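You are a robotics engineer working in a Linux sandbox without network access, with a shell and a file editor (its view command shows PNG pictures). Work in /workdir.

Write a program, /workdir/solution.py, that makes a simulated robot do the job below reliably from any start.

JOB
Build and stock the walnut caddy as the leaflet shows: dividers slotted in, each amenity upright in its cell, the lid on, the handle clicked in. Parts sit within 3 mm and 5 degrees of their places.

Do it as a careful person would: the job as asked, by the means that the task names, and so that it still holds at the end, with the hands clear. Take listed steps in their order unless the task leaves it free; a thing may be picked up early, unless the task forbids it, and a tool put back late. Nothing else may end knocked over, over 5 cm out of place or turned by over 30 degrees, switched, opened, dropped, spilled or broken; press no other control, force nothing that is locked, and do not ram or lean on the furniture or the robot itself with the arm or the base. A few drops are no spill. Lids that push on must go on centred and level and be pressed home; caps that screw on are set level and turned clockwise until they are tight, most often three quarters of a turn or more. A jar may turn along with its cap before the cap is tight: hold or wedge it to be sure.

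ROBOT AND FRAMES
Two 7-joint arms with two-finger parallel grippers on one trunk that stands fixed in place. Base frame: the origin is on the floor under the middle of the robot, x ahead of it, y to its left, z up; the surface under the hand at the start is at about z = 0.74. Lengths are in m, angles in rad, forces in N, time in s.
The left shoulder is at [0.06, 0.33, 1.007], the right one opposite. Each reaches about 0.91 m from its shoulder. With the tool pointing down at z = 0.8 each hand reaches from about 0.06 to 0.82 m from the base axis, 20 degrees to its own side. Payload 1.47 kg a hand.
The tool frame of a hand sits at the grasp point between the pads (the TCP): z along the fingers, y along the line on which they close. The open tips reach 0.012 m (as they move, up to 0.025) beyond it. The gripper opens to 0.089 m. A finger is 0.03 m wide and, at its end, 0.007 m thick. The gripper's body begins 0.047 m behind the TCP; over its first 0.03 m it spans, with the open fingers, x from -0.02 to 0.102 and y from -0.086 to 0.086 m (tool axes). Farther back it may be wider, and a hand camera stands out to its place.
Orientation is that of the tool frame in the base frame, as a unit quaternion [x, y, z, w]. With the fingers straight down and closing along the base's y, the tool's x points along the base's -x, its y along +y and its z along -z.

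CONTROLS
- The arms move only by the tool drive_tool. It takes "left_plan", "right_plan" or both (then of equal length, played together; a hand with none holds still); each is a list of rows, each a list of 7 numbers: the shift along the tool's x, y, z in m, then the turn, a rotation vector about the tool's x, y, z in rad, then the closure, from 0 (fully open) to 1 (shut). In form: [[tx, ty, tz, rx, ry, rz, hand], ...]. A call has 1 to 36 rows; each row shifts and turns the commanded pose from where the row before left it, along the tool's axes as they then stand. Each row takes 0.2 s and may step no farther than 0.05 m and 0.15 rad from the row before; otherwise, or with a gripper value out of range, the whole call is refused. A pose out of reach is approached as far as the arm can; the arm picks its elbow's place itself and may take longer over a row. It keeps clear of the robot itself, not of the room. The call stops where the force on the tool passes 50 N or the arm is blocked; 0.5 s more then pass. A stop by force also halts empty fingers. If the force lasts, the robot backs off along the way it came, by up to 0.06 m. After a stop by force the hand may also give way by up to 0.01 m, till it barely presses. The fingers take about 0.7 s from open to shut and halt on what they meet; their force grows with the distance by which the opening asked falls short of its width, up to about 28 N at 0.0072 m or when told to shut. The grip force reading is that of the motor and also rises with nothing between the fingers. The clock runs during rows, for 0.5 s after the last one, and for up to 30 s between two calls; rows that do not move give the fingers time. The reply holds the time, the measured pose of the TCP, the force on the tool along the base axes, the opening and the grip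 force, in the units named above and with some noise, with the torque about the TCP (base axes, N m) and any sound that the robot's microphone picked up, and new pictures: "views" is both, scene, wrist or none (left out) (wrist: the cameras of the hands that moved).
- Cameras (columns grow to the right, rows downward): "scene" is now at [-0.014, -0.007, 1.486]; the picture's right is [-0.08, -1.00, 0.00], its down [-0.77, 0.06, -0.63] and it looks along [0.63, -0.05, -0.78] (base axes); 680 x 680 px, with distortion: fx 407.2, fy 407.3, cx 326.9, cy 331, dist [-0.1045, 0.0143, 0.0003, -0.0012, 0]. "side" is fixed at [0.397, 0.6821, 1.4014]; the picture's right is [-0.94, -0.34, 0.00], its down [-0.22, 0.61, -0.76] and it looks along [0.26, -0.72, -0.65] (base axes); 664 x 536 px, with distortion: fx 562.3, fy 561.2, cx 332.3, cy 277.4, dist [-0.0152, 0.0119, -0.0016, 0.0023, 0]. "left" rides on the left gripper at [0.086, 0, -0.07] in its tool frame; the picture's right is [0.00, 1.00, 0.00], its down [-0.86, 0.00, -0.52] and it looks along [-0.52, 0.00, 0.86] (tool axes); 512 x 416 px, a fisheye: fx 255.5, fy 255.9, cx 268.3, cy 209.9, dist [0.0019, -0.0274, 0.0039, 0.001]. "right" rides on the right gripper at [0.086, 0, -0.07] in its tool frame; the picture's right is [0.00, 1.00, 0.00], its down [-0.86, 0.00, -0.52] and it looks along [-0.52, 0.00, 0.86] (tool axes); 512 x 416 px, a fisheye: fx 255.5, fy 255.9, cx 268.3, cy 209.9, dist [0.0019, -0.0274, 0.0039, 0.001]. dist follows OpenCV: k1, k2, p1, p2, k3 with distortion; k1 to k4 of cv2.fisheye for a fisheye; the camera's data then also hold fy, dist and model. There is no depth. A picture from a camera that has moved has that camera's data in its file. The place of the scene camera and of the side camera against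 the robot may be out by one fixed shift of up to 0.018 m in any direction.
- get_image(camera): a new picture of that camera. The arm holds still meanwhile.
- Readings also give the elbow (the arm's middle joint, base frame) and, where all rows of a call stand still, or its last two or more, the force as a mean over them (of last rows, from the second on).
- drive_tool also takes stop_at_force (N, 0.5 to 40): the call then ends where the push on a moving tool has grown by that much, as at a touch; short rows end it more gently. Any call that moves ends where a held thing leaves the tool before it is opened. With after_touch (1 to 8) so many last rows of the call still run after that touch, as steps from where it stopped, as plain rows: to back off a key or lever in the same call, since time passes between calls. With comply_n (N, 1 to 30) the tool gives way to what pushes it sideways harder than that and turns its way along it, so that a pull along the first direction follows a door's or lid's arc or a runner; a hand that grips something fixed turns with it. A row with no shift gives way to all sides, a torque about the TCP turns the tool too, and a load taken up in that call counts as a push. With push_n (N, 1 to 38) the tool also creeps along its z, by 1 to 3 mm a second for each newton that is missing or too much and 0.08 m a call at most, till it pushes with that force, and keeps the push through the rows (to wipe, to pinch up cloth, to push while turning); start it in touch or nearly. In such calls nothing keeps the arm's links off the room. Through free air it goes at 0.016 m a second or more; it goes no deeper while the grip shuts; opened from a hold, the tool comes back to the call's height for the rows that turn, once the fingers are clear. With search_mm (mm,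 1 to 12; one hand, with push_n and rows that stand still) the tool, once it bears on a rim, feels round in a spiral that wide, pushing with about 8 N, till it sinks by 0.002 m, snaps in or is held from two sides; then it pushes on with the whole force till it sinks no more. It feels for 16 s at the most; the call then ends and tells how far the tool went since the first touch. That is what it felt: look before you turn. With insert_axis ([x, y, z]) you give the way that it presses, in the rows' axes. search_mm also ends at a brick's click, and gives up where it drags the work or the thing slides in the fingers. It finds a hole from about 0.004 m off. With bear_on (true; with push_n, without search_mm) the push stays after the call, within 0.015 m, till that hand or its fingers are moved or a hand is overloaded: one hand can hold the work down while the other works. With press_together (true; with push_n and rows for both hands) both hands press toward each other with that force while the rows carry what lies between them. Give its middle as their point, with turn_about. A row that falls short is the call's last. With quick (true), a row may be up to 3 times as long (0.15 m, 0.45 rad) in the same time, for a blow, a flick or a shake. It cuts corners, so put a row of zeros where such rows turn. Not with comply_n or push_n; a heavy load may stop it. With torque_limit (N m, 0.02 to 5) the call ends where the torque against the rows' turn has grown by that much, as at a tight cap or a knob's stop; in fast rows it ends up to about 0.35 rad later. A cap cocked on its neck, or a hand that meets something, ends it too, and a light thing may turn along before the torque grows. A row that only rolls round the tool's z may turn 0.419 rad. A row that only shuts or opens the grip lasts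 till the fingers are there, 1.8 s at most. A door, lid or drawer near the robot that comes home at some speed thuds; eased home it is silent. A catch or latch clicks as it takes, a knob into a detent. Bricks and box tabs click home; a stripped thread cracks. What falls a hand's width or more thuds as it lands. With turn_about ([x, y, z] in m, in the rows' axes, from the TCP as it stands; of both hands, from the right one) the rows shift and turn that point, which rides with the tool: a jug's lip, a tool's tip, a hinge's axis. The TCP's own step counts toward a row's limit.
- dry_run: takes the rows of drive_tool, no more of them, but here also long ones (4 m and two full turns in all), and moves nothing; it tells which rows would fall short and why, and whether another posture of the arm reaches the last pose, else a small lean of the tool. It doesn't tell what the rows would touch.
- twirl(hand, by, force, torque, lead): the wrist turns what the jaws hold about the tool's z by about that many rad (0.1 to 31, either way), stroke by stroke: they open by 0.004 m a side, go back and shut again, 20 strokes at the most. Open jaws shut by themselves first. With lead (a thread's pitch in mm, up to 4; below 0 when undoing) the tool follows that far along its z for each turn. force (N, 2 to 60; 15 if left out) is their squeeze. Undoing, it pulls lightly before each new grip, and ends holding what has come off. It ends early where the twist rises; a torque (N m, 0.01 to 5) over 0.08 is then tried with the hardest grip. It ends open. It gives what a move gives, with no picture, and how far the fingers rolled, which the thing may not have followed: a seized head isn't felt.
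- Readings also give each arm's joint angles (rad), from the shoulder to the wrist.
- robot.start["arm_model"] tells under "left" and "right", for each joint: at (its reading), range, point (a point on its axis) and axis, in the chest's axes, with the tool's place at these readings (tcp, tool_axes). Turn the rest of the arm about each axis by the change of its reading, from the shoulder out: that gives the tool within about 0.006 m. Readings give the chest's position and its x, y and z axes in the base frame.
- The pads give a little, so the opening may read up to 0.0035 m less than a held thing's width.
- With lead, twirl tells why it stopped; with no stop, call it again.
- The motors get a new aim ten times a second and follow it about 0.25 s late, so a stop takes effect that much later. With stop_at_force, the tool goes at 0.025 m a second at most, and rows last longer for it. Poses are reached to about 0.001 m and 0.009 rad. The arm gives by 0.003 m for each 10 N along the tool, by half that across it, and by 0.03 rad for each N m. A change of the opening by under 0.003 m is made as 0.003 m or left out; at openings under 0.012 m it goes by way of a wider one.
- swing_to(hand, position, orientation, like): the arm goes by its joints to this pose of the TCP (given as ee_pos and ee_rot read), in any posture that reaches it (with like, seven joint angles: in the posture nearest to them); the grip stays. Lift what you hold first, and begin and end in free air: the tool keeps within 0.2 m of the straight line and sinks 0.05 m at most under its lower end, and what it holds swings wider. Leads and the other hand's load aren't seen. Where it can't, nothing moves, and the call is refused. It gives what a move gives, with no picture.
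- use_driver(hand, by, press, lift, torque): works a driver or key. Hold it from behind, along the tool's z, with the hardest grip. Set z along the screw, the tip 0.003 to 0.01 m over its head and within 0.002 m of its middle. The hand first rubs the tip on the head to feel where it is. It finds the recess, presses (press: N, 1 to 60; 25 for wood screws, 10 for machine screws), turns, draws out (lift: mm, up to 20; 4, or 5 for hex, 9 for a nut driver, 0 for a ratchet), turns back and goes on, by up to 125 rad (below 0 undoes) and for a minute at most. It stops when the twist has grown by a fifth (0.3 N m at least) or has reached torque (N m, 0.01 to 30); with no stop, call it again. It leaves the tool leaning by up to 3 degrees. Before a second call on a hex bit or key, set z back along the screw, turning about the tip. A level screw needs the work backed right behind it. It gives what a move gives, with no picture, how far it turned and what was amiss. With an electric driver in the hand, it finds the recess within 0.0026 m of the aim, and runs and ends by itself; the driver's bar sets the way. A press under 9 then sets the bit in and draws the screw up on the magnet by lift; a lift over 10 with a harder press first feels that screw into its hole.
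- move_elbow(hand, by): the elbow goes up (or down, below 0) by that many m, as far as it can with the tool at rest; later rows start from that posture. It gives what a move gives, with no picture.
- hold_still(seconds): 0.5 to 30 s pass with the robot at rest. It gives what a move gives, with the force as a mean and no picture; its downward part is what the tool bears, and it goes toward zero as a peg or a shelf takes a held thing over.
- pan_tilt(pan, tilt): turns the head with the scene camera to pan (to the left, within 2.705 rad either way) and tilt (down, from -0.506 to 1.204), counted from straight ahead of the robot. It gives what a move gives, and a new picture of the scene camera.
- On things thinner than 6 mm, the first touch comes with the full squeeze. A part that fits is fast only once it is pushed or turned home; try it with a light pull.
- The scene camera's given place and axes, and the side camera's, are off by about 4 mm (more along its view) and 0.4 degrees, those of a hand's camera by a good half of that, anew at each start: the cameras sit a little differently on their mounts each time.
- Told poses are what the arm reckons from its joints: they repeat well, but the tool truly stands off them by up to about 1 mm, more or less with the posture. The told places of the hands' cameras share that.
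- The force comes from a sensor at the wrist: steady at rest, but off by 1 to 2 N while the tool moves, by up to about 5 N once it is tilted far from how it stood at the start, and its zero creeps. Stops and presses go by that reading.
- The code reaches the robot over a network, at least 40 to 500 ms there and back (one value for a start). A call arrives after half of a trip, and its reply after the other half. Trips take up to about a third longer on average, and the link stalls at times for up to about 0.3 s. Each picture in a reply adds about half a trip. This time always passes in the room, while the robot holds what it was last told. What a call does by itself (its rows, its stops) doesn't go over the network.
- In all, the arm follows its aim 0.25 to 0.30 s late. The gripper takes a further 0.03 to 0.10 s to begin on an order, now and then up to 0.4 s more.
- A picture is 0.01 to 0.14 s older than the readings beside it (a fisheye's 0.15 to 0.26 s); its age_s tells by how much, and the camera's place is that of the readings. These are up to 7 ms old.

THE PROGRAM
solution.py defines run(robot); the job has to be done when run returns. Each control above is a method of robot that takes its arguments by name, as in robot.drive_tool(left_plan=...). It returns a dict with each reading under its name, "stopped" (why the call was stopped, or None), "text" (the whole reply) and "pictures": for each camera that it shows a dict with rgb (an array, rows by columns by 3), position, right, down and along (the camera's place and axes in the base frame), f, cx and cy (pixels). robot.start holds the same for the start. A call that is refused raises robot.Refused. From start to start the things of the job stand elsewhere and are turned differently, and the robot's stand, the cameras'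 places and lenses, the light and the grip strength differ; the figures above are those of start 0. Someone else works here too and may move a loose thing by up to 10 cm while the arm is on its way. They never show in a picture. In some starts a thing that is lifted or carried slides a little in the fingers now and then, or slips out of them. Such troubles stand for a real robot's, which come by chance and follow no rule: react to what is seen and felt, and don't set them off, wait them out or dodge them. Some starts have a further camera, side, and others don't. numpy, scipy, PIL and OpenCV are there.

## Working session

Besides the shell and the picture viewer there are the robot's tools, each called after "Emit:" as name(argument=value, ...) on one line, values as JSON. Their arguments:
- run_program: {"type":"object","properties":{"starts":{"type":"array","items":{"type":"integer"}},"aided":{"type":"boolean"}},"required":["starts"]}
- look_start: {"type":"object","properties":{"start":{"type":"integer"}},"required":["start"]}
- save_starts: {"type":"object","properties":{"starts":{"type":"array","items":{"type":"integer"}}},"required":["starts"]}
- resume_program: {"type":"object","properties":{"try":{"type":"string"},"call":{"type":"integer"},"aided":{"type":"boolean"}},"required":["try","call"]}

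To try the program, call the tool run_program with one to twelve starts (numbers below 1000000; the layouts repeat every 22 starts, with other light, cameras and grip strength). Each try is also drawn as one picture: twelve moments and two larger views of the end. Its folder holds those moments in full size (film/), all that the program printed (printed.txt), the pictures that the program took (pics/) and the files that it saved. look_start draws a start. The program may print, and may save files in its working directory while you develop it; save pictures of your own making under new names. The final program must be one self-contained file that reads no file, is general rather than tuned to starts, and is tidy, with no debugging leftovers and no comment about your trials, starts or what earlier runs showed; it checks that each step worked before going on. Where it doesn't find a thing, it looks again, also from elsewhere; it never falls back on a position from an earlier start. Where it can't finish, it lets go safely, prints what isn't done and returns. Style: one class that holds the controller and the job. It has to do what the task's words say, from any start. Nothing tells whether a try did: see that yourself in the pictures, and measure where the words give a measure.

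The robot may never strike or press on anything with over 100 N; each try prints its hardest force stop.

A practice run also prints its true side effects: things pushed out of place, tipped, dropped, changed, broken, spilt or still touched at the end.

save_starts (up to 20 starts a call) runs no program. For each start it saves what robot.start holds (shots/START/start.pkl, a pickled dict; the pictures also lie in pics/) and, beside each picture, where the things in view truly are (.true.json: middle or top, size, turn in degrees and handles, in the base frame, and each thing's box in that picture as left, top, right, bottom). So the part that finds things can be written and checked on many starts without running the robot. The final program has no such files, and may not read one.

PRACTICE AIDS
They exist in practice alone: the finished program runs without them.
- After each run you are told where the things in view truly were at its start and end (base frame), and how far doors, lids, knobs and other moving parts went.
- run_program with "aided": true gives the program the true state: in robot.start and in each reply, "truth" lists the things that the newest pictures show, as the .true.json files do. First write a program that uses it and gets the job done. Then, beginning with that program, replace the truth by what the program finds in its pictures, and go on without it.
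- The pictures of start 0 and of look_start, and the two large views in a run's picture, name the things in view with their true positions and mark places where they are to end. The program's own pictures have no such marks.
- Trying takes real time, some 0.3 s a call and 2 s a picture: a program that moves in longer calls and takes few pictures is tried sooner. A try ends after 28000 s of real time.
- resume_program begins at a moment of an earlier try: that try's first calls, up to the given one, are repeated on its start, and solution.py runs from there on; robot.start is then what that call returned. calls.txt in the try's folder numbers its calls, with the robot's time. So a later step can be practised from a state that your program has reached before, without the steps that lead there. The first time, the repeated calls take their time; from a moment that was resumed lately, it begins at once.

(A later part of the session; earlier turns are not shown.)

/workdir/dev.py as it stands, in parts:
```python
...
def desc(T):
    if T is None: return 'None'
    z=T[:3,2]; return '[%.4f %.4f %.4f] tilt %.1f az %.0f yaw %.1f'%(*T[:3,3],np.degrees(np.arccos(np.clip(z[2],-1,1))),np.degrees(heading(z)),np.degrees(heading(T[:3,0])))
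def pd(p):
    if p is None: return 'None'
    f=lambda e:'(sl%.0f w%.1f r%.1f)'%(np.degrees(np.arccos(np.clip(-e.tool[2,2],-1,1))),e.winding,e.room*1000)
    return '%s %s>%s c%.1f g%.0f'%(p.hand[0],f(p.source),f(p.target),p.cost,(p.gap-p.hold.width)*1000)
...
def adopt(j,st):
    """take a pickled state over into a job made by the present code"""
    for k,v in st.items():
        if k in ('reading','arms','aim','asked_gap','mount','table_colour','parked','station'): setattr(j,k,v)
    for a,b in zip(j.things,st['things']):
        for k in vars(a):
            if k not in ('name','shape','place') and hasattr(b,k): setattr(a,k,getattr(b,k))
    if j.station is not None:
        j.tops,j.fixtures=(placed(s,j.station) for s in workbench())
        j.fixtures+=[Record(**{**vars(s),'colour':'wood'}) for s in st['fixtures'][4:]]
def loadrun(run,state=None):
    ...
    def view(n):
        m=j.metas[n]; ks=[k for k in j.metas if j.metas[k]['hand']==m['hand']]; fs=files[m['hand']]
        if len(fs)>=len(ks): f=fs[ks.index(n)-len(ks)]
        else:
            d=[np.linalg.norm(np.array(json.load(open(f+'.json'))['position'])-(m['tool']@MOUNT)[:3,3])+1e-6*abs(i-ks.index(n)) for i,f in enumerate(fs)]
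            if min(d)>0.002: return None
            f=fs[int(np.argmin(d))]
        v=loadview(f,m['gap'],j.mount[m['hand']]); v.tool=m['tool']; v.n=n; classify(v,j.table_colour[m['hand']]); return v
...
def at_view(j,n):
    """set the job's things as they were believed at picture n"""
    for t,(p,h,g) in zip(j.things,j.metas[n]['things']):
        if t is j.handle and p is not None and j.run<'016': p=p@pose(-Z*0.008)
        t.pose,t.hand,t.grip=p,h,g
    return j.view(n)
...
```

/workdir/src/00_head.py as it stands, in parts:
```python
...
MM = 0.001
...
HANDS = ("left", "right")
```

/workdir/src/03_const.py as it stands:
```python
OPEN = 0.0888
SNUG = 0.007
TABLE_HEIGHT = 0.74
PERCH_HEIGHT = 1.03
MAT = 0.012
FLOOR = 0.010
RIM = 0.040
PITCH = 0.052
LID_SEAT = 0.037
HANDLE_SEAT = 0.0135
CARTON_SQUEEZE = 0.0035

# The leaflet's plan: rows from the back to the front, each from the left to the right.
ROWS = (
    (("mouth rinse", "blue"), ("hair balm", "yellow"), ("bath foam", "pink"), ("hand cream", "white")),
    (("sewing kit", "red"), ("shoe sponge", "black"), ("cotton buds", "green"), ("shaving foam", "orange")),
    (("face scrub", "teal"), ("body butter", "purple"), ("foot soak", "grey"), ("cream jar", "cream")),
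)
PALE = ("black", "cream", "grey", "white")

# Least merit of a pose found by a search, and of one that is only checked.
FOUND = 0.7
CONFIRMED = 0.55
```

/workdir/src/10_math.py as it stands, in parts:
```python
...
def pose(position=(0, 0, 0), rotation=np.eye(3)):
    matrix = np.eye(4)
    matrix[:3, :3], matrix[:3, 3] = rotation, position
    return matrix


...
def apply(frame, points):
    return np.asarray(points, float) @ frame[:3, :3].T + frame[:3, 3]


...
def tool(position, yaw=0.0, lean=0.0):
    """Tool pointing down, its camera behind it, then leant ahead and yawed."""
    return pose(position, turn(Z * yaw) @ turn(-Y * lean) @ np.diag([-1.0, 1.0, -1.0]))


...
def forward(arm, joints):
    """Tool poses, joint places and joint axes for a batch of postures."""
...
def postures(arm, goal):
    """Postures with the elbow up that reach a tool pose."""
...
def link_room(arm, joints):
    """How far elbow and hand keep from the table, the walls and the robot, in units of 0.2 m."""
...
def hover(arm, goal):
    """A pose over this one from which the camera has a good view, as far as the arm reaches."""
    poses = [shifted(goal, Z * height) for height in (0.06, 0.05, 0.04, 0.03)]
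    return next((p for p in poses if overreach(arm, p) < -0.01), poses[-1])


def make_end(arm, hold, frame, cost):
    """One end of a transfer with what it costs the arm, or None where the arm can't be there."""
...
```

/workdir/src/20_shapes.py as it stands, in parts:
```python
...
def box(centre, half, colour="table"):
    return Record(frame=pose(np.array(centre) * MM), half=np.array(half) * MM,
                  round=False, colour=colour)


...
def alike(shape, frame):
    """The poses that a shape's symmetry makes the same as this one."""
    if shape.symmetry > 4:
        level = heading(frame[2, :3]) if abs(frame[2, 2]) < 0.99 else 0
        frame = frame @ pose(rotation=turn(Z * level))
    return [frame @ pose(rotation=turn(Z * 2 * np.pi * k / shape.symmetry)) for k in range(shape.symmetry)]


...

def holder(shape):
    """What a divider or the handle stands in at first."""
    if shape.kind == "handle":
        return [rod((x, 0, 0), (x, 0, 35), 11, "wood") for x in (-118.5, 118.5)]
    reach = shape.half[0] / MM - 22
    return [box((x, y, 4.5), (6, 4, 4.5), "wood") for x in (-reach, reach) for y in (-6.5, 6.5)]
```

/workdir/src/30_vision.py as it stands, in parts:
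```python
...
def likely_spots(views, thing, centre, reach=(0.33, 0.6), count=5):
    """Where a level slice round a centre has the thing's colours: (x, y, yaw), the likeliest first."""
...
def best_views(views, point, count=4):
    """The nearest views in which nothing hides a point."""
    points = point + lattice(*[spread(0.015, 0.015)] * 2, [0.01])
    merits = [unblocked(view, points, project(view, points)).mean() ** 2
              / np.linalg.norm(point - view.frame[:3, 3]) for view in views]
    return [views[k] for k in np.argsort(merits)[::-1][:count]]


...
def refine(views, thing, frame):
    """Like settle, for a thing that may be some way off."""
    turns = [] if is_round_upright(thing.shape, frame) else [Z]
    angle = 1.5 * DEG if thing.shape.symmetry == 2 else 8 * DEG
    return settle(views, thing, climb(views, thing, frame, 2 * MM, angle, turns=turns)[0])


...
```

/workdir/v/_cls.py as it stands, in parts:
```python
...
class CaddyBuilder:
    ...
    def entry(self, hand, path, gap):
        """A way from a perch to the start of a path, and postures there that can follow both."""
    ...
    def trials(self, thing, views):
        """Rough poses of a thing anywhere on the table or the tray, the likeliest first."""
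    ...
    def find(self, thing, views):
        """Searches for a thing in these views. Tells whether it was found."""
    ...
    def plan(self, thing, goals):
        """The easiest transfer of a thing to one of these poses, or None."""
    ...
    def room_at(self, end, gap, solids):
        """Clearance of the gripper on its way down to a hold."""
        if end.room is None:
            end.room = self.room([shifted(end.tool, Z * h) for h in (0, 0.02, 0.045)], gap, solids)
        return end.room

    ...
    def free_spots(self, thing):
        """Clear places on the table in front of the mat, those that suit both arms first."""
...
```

```bash
cd /workdir; cat > t.py <<'EOF'
from dev import *
j=loadrun('016_start5'); ns=list(j.metas); first=next(n for n in ns if j.metas[n]['things'][1][0] is not None)
at_view(j,first); V=[j.view(n) for n in ns if n<first]
for t in (j.dividers[1],j.dividers[2],j.handle):
    true=t.pose; t.guess=None; t.pose=None; j.find(t,V); print(t.name,desc(true),[desc(f) for f in j.trials(t,V)])
    print(likely_spots(V,t,j.station[:3,3]+[0.03,0,0.016]), refine(best_views(V,apply(true,t.shape.middle)),t,true)[1]); t.pose=true
EOF
python t.py
```

```text
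   find long divider 22 [0.7179 0.0347 0.7520] tilt 0.0 az 24 yaw 90.1 1.26
long divider [0.7184 0.0338 0.7515] tilt 0.1 az -3 yaw 90.0 ['[0.7209 0.0297 0.7508] tilt 0.0 az 0 yaw 90.0']
[(np.float64(0.717592529395614), np.float64(0.032988079565024114), np.float64(1.5707963267948968)), (np.float64(0.675592529395614), np.float64(0.032988079565024114), np.float64(1.5707963267948968)), (np.float64(0.588592529395614), np.float64(0.33898807956502414), np.float64(0.0)), (np.float64(0.591592529395614), np.float64(0.29098807956502415), np.float64(0.0)), (np.float64(0.600592529395614), np.float64(0.2489880795650241), np.float64(0.0))] 1.2476018652785026
   find short divider 22 [0.6052 0.2553 0.7508] tilt 0.0 az -68 yaw -0.1 1.23
short divider [0.6052 0.2554 0.7508] tilt 0.0 az -83 yaw -0.0 ['[0.6069 0.2553 0.7508] tilt 0.0 az 0 yaw 0.0']
[(np.float64(0.603592529395614), np.float64(0.2519880795650241), np.float64(0.0)), (np.float64(0.675592529395614), np.float64(0.056988079565024115), np.float64(1.5707963267948968)), (np.float64(0.711592529395614), np.float64(0.05398807956502411), np.float64(1.5707963267948968)), (np.float64(0.711592529395614), np.float64(0.014988079565024112), np.float64(1.5707963267948968)), (np.float64(0.603592529395614), np.float64(0.33898807956502414), np.float64(0.0))] 1.2280185632393454
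   find handle 22 None 0
handle [0.7552 0.2348 0.7521] tilt 0.1 az -95 yaw 90.0 ['[0.7566 0.2340 0.7508] tilt 0.0 az 0 yaw 90.0']
[(np.float64(0.621592529395614), np.float64(0.05098807956502411), np.float64(1.5707963267948968)), (np.float64(0.49559252939561405), np.float64(0.07198807956502412), np.float64(1.5707963267948968)), (np.float64(0.852592529395614), np.float64(0.4529880795650241), np.float64(0.8377580409572782)), (np.float64(0.798592529395614), np.float64(0.03898807956502411), np.float64(1.5184364492350668)), (np.float64(0.840592529395614), np.float64(0.2159880795650241), np.float64(1.1519173063162575))] 1.1050361238265547
```

```bash
cd /workdir; python - <<'EOF'
p='src/20_shapes.py'; s=open(p).read()
a=s.index('def holder(shape)')
s=s[:a]+'''def holder(shape):
    """What a divider or the handle stands in at first."""
    reach, half = (118.5, (11, 4, 17.5)) if shape.kind == "handle" else (shape.half[0] / MM - 22, (6, 4, 4.5))
    return [box((x, y, half[2]), half, "wood") for x in (-reach, reach) for y in (-6.5, 6.5)]
'''
open(p,'w').write(s)
p='dev.py'; s=open(p).read()
s=s.replace("for s in st['fixtures'][4:]]","for s in st['fixtures'][4:] if not s.round]")
open(p,'w').write(s)
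EOF
(python ev.py 016_start9 016_start11 > v/e1.txt 2>&1 &) ; time python ev.py 016_start5 016_start7; sleep 25; cat v/e1.txt
```

```text
016_start5 long d 1.26(1.1,0)/0.00 short  1.23(0.0,0)/0.00 handle 1.01(0.9,0)/0.20 bath f 1.09(0.2,1)/0.70 hand c 1.12(0.2,0)/0.26 sewing 1.21(0.2,0)/0.45 shoe s 1.08(0.0,0)/0.35 foot s 1.16(0.0,0)/0.27 cream  1.18(0.0,0)/0.00 lid 1.20(0.1,0)/0.00
   put long d 1.01 long d 1.01 short  0.90 short  0.91 short  0.98 mouth  1.07/0.08 mouth  1.01/0.13 hair b 1.12/0.27 hand c 0.96/0.13 sewing 0.94/0.12 shoe s 0.82/0.09 shoe s 0.72/0.16 cotton 0.87/0.09 shavin 0.95/0.11 cream  0.85/0.01 cream  0.88/0.06 cream  0.98/0.04 cream  1.00/0.04 cream  0.96/0.04 cream  1.00/0.01 cream  1.01/0.00 cream  1.04/0.00 face s 0.83/0.01 face s 0.87/0.01 face s 0.68/-0.00 body b 0.98/0.05 body b 1.00/0.07 body b 1.02/0.01 body b 0.99/0.06 body b 1.01/0.15 body b 0.96/0.09 body b 1.01/0.04 body b 0.97/0.09 lid 1.10/0.04 lid 1.10/0.03 lid 1.09/0.05 lid 1.10/0.03 lid 1.10/0.03 lid 1.08/0.04 lid 1.10/0.03 lid 1.09/0.07
016_start7 long d 1.27(0.0,0)/0.00 short  1.24(0.0,0)/0.00 handle 1.09(0.3,0)/0.21 bath f 1.17(0.6,0)/0.44 sewing 1.23(0.2,0)/0.31 shoe s 1.04(1.3,0)/0.00 foot s 1.20(0.0,0)/0.29 cream  0.95(0.0,0)/0.49 lid 1.26(0.0,0)/0.64
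   put long d 1.13 long d 1.12 short  0.99 short  1.01 short  1.01 hair b 1.03/0.26 bath f 1.03/0.14 hand c 0.82/0.18 sewing 1.02/0.13 shoe s 0.71/0.09 cotton 0.95/0.28 shavin 1.00/0.07 cream  0.78/0.08 face s 1.07/0.03 body b 0.92/0.02 foot s 0.86/0.14 lid 0.30/0.09
016_start9 long d 1.28(1.1,0)/0.00 short  1.27(0.0,0)/0.00 handle 1.04(0.6,0)/0.24 bath f 1.24(0.0,0)/0.34 hand c 1.18(0.3,0)/0.53 sewing 1.27(0.1,0)/0.40 shoe s 1.08(0.1,0)/0.66 foot s 1.22(0.0,0)/0.29 cream  1.11(0.0,0)/0.00 lid 1.25(0.0,0)/0.64
   put long d 1.13 long d 1.13 short  1.00 short  1.01 short  0.98 mouth  1.04/0.13 hair b 1.08/0.14 bath f 1.07/0.15 hand c 0.98/0.25 sewing 0.97/0.22 shoe s 0.65/0.08 cotton 0.90/0.34 shavin 1.01/0.11 cream  0.88/0.04 face s 1.05/0.08 face s 1.02/0.18 face s 1.18/0.02 face s 0.92/0.13 face s 0.96/0.10 face s 0.97/0.09 face s 0.97/0.11 body b 1.16/0.05 body b 1.05/0.07
016_start11 long d 1.18(0.0,0)/0.00 short  1.22(0.0,0)/0.00 handle 1.04(0.4,0)/0.17 bath f 1.23(0.6,0)/0.30 hand c 1.16(0.8,0)/0.00 sewing 1.22(0.8,0)/0.09 shoe s 0.93(0.0,0)/0.47 foot s 1.10(0.5,0)/0.38 cream  1.03(0.0,0)/0.00 lid 1.17(0.0,0)/0.66
   put long d 1.07 long d 0.95 short  0.96 short  0.96 short  0.98 mouth  1.02/0.20 hair b 1.07/0.19 bath f 1.07/0.11 hand c 0.96/0.14 sewing 0.93/0.22 shoe s 0.70/0.06 cotton 0.93/0.19 shavin 1.01/0.08 cream  0.91/-0.01 face s 1.09/0.03 body b 0.96/0.01 body b 0.77/0.05 body b 0.86/0.12 foot s 0.43/0.00 lid 0.24/0.00
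real	1m20.126s
user	1m19.537s
sys	0m0.396s
```

```bash
cd /workdir; sed -i 's/^FOUND = 0.7/FOUND = 0.8/; s/^CONFIRMED = 0.55/CONFIRMED = 0.5/' src/03_const.py; cat > t.py <<'EOF'
from dev import *
for run,st,k in (('016_start5',208,2),('016_start7',int(sorted(glob.glob('runs/016_start7/state_*'))[5][-7:-4]),0)):
    j=loadrun(run,st); t=j.amenities[k]; print(t.name,desc(t.pose),'mat',j.tops[1].frame[:3,3],j.tops[1].half)
    for o in j.amenities:
        if o is not t and np.linalg.norm((o.pose-t.pose)[:2,3])<0.15: print('  near',o.name,desc(o.pose))
    solids=j.solids('left',without=t); print(j.free_spots(t)[:3])
    for hold in t.shape.holds:
        for f in alike(t.shape,t.pose):
            for h in HANDS:
                e=make_end(j.arms[h],hold,f,0)
                if e: print(h,'slant %.0f'%np.degrees(np.arccos(-e.tool[2,2])),'lean %.0f'%np.degrees(np.arccos(-hold.tool[2,2])),'roll %.0f'%np.degrees(np.arcsin(e.tool[2,1])),'w %.1f'%e.winding,'room %.1f'%(1000*j.room_at(e,hold.width+SNUG,solids))) if abs(e.tool[2,1])<0.1 else 0
EOF
python t.py
```

```text
bath foam [0.6235 -0.3361 0.7568] tilt 91.9 az -90 yaw 89.7 mat [0.6106 0.0319 0.7448] [0.162 0.339 0.006]
  near sewing kit [0.5690 -0.2728 0.7509] tilt 0.0 az 124 yaw -6.2
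  near shoe sponge [0.6473 -0.2152 0.7505] tilt 0.0 az 145 yaw 53.2
  near cotton buds [0.5693 -0.2015 0.7507] tilt 0.1 az 104 yaw 93.0
[array([0.35  , 0.    , 0.7388]), array([0.32  , 0.    , 0.7388]), array([0.35  , 0.05  , 0.7388])]
right slant 57 lean 35 roll 0 w 4.3 room -32.2
right slant 57 lean 35 roll -0 w 1.1 room 3.2
right slant 47 lean 45 roll 0 w 4.3 room -10.5
right slant 47 lean 45 roll -0 w 1.2 room 3.2
right slant 37 lean 55 roll 0 w 4.4 room 3.3
right slant 37 lean 55 roll -0 w 1.2 room 3.3
right slant 22 lean 70 roll 0 w 4.5 room 3.3
right slant 22 lean 70 roll -0 w 1.3 room 3.3
right slant 2 lean 90 roll 0 w 4.6 room 6.1
right slant 2 lean 90 roll -0 w 1.5 room 6.1
right slant 18 lean 110 roll 0 w 4.8 room 4.5
right slant 18 lean 110 roll -0 w 1.6 room -2.5
right slant 28 lean 120 roll 0 w 4.9 room -3.9
right slant 28 lean 120 roll -0 w 1.7 room -13.8
right slant 38 lean 130 roll 0 w 4.9 room -14.9
right slant 38 lean 130 roll -0 w 1.8 room -19.4
mouth rinse [0.6549 -0.2885 0.7581] tilt 91.8 az -91 yaw 90.8 mat [0.6098 0.0829 0.7456] [0.162 0.339 0.006]
  near bath foam [0.6263 -0.2423 0.7535] tilt 0.1 az 169 yaw 0.0Traceback (most recent call last):
  File "/workdir/t.py", line 5, in <module>
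    if o is not t and np.linalg.norm((o.pose-t.pose)[:2,3])<0.15: print('  near',o.name,desc(o.pose))
                                      ~~~~~~^~~~~~~
TypeError: unsupported operand type(s) for -: 'NoneType' and 'float'
```

```bash
cd /workdir; cat > t.py <<'EOF'
from dev import *
j=loadrun('016_start5',208); t=j.amenities[2]
solids=j.solids('left',without=t); arm=j.arms['right']
np.set_printoptions(precision=2)
for hold in t.shape.holds:
    for f in alike(t.shape,t.pose):
        e=make_end(arm,hold,f,0)
        if e and abs(e.tool[2,1])<0.1 and j.room_at(e,hold.width+SNUG,solids)>0:
            print('lean %.0f w %.1f'%(np.degrees(np.arccos(-hold.tool[2,2])),e.winding),e.tool[:3,3],e.tool[:3,2],j.entry('right',[hover(arm,e.tool),e.tool],0.05) is not None)
            q=postures(arm,e.tool); fr,P,_=forward(arm,q) if len(q) else (0,0,0)
            if e.winding<2 and hold.tool[2,2]<-0.5:
              for k in range(len(q)): print('    ',q[k],'elbow',P[k,3],'wrist',P[k,5],'%.2f'%link_room(arm,q[k:k+1])[0])
print(arm.low,arm.high)
oc=j.complete
def c(thing,o,s):
    r=oc(thing,o,s); print(pd(o) if hasattr(o,'gap') else 'no route',r); return r
j.complete=c
j.plan(t,[pose(j.free_spots(t)[0])])
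EOF
python t.py | head -70
```

```text
lean 35 w 1.1 [ 0.62 -0.4   0.77] [ 0.    0.84 -0.55] True
     [-1.11  1.29  1.    1.44 -0.07  1.19 -1.93] elbow [ 0.23 -0.57  1.06] wrist [ 0.55 -0.59  0.92] -0.04
     [-0.86  1.05  0.6   1.43  0.39  1.24 -2.2 ] elbow [ 0.26 -0.52  1.11] wrist [ 0.56 -0.58  0.94] 0.20
     [-0.59  0.96  0.2   1.4   0.72  1.37 -2.37] elbow [ 0.29 -0.47  1.13] wrist [ 0.57 -0.58  0.95] 0.39
     [-0.31  0.97 -0.2   1.38  1.    1.53 -2.48] elbow [ 0.31 -0.42  1.13] wrist [ 0.58 -0.57  0.95] 0.41
     [-0.06  1.06 -0.6   1.36  1.28  1.73 -2.56] elbow [ 0.33 -0.38  1.11] wrist [ 0.58 -0.57  0.96] 0.43
lean 45 w 1.2 [ 0.62 -0.4   0.77] [ 0.    0.73 -0.68] True
     [-1.1   1.18  1.    1.55 -0.17  1.08 -1.84] elbow [ 0.23 -0.56  1.09] wrist [ 0.55 -0.56  0.95] -0.01
     [-0.84  0.94  0.6   1.55  0.31  1.1  -2.13] elbow [ 0.26 -0.5   1.14] wrist [ 0.56 -0.55  0.97] 0.28
     [-0.54  0.85  0.2   1.52  0.64  1.21 -2.31] elbow [ 0.28 -0.45  1.16] wrist [ 0.57 -0.54  0.98] 0.53
     [-0.24  0.85 -0.2   1.5   0.91  1.36 -2.44] elbow [ 0.3  -0.4   1.16] wrist [ 0.57 -0.54  0.98] 0.55
     [ 0.03  0.95 -0.6   1.47  1.18  1.55 -2.53] elbow [ 0.32 -0.35  1.14] wrist [ 0.58 -0.53  0.98] 0.57
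lean 55 w 4.4 [ 0.62 -0.39  0.77] [ 0.   0.6 -0.8] True
lean 55 w 1.2 [ 0.62 -0.39  0.77] [ 0.   0.6 -0.8] True
     [-1.08  1.09  1.    1.64 -0.29  0.99 -1.72] elbow [ 0.23 -0.55  1.12] wrist [ 0.55 -0.53  0.97] 0.05
     [-0.8   0.85  0.6   1.65  0.2   0.98 -2.03] elbow [ 0.25 -0.49  1.17] wrist [ 0.55 -0.51  0.99] 0.36
     [-0.48  0.76  0.2   1.62  0.55  1.06 -2.23] elbow [ 0.28 -0.43  1.18] wrist [ 0.56 -0.5   1.  ] 0.63
     [-0.17  0.76 -0.2   1.6   0.81  1.19 -2.37] elbow [ 0.29 -0.38  1.18] wrist [ 0.57 -0.5   1.  ] 0.65
     [ 0.12  0.85 -0.6   1.57  1.07  1.37 -2.48] elbow [ 0.31 -0.33  1.17] wrist [ 0.58 -0.49  1.  ] 0.67
lean 70 w 4.5 [ 0.62 -0.39  0.77] [ 0.    0.37 -0.93] True
lean 70 w 1.3 [ 0.62 -0.39  0.77] [ 0.    0.37 -0.93] True
lean 90 w 4.6 [ 0.62 -0.37  0.77] [ 0.    0.03 -1.  ] True
lean 90 w 1.5 [ 0.62 -0.37  0.77] [ 0.    0.03 -1.  ] True
lean 110 w 4.8 [ 0.62 -0.36  0.77] [-0.   -0.31 -0.95] True
[-3.05 -2.02 -3.05 -0.05 -3.05 -1.66 -3.05] [3.05 2.06 3.05 3.16 3.05 3.11 3.05]
r (sl47 w1.2 r3.2)>(sl45 w1.3 r23.3) c2.9 g7 True
```

```bash
cd /workdir && ls && wc -l src/* && cat build.sh m4.py devwrap.py lg.sh
```

```text
__pycache__
base.py
build.sh
cam.py
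col.py
dev.py
devwrap.py
e1.py
ev.py
k.py
lg.sh
m1.py
m2.py
m3.py
m4.py
m5.py
m6.py
mkcol.sh
mont.py
pics
plantest.py
runs
samples.py
shots
solution.py
src
start0
t.py
tr.py
train.py
v
   15 src/00_head.py
   23 src/03_const.py
   51 src/05_colours.py
  215 src/10_math.py
  266 src/20_shapes.py
  344 src/30_vision.py
  211 src/50_class.py
  193 src/55_look.py
   73 src/60_plan.py
  159 src/65_carry.py
   28 src/70_job.py
 1578 total
#!/bin/sh
# build.sh main.py [try call]
cd /workdir
cat src/[0-8]*.py devwrap.py $1 > solution.py
if [ -n "$2" ]; then echo "RESUME=('$2',$3)" >> solution.py; fi
python -m py_compile solution.py && echo built
def main(j):
    t0=time.time()
    if not RESUME:
        views=j.get_bearings()
        log('tray',desc(j.tray.pose),j.mount)
        j.take_stock(views)
        j.mark('stock')
    for t in j.dividers+j.amenities[:8]+[j.jar]+j.amenities[8:11]+[j.lid,j.handle]:
        if not t.done:
            j.install(t); j.mark(t.name)
            if not t.done:
                say('NOT DONE',t.name)
                if t in j.dividers: break
    for h in HANDS: j.park(h)
    say('real',t0%10000,time.time()%10000)


# ======================= development harness
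import pickle, time, traceback, os
np.set_printoptions(precision=4, suppress=True, linewidth=220)
def desc(T):
    if T is None: return 'None'
    z=T[:3,2]; return '[%.4f %.4f %.4f] tilt %.1f az %.0f yaw %.1f'%(*T[:3,3],np.degrees(np.arccos(np.clip(abs(z[2]),-1,1))),np.degrees(heading(z)),np.degrees(heading(T[:3,0])))+(' DOWN' if z[2]<-0.05 else '')
def pd(p):
    f=lambda e:'(sl%.0f w%.1f r%.1f)'%(np.degrees(np.arccos(-e.tool[2,2])),e.winding,e.room*1000)
    return '%s %s>%s c%.1f g%.0f'%(p.hand[0],f(p.source),f(p.target),p.cost,(p.gap-p.hold.width)*1000)
LOG=open('log.txt','w')
def log(*a):
    print(*a,file=LOG); LOG.flush()
def say(*a):
    print(*a); log(*a)
class Tap:
    def __init__(s,robot,n=0):
        s.r=robot; s.start=robot.start; s.Refused=robot.Refused; s.n=n; s.job=None; s.truth={}; s.verbose=True
    def err(s,h,r,k):
        if k!='drive_tool': return ''
        T=pose(r[h+'_ee_pos'],Rotation.from_quat(r[h+'_ee_rot']).as_matrix()); a=s.job.aim[h]
        return 'e[%.1f %.1f %.1f|%.0f %.0f %.0f]'%(*(T-a)[:3,3]*1000,*turn_between(a,T)*1000)
    def __getattr__(s,k):
        f=getattr(s.r,k)
        def call(**kw):
            try: r=f(**kw)
            except s.Refused as e:
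                log('  REFUSED',k,e); raise
            s.n+=1
            for t in (r.get('truth') or {}).get('things',[]) if isinstance(r.get('truth'),dict) else (r.get('truth') or []): s.truth[t['name']]=t
            extra=[l for l in r['text'].split('\n') if l and not l.startswith(('clock','left_','right_','chest','head','left joints','right joints','stops so far'))]
            h=kw.get('hand') or kw.get('camera') or ('left' if 'left_plan' in kw else 'right')
            if k!='get_image' and (s.verbose or r['stopped'] or extra):
                log('  #%d t%.0f %s %s'%(s.n,r['clock'],k[:5],h[0]),r[h+'_ee_pos'],s.err(h,r,k),'F',r[h+'_ft_force'],'gap',r[h+'_finger_gap'],r[h+'_finger_force'],r['stopped'] or '',' | '.join(extra)[:330],r[h+'_joint angles'] if r['stopped'] or 'reach' in r['text'] else '')
            return r
        return call
class Dev(CaddyBuilder):
    def look(self,hand):
        v=CaddyBuilder.look(self,hand); v.n=self.robot.n
        self.metas[v.n]=dict(hand=hand,tool=v.tool,gap=v.gap,things=[(t.pose,t.hand,t.grip) for t in self.things],truth=self.reading.get('truth'))
        return v
    def state(self):
        return {k:v for k,v in vars(self).items() if k not in('robot','metas')}
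    def mark(self,tag):
        log('== mark %s call %d t%.0f cpu %.0f'%(tag,self.robot.n,self.reading['clock'],time.process_time()))
        st=self.state(); st['reading']={k:v for k,v in self.reading.items() if k!='pictures'}
        pickle.dump(st,open('state_%03d.pkl'%self.robot.n,'wb'))
RESUME=None
def run(robot):
    job=Dev.__new__(Dev); job.metas={}
    if RESUME:
        vars(job).update(pickle.load(open('/workdir/runs/%s/state_%03d.pkl'%RESUME,'rb'))); job.robot=Tap(robot,RESUME[1]); job.reading.update(robot.start)
    else: job.__init__(Tap(robot))
    job.robot.job=job
    try: main(job)
    except Exception: traceback.print_exc(file=__import__('sys').stdout)
    log('== end',job.robot.n,job.reading['clock'],time.process_time())
    pickle.dump(dict(metas=job.metas,state=job.state()),open('metas.pkl','wb'))
#!/bin/sh
# compact log: lg.sh run [from-regex] [to-regex]
sed -n "/${2:-mark stock}/,/${3:-== end}/p" runs/$1/log.txt | grep -v '^   tray' | awk '!/^  #/ || /heard|left the tool|reach|blocked|passed/' | sed -E 's/stopped in row [0-9]+ \((left|right) hand\): the force on the tool changed[^|]*got/STOP/g; s/ az -?[0-9]+//; s/e\[[^]]*\]//' | cut -c1-${W:-150}
```

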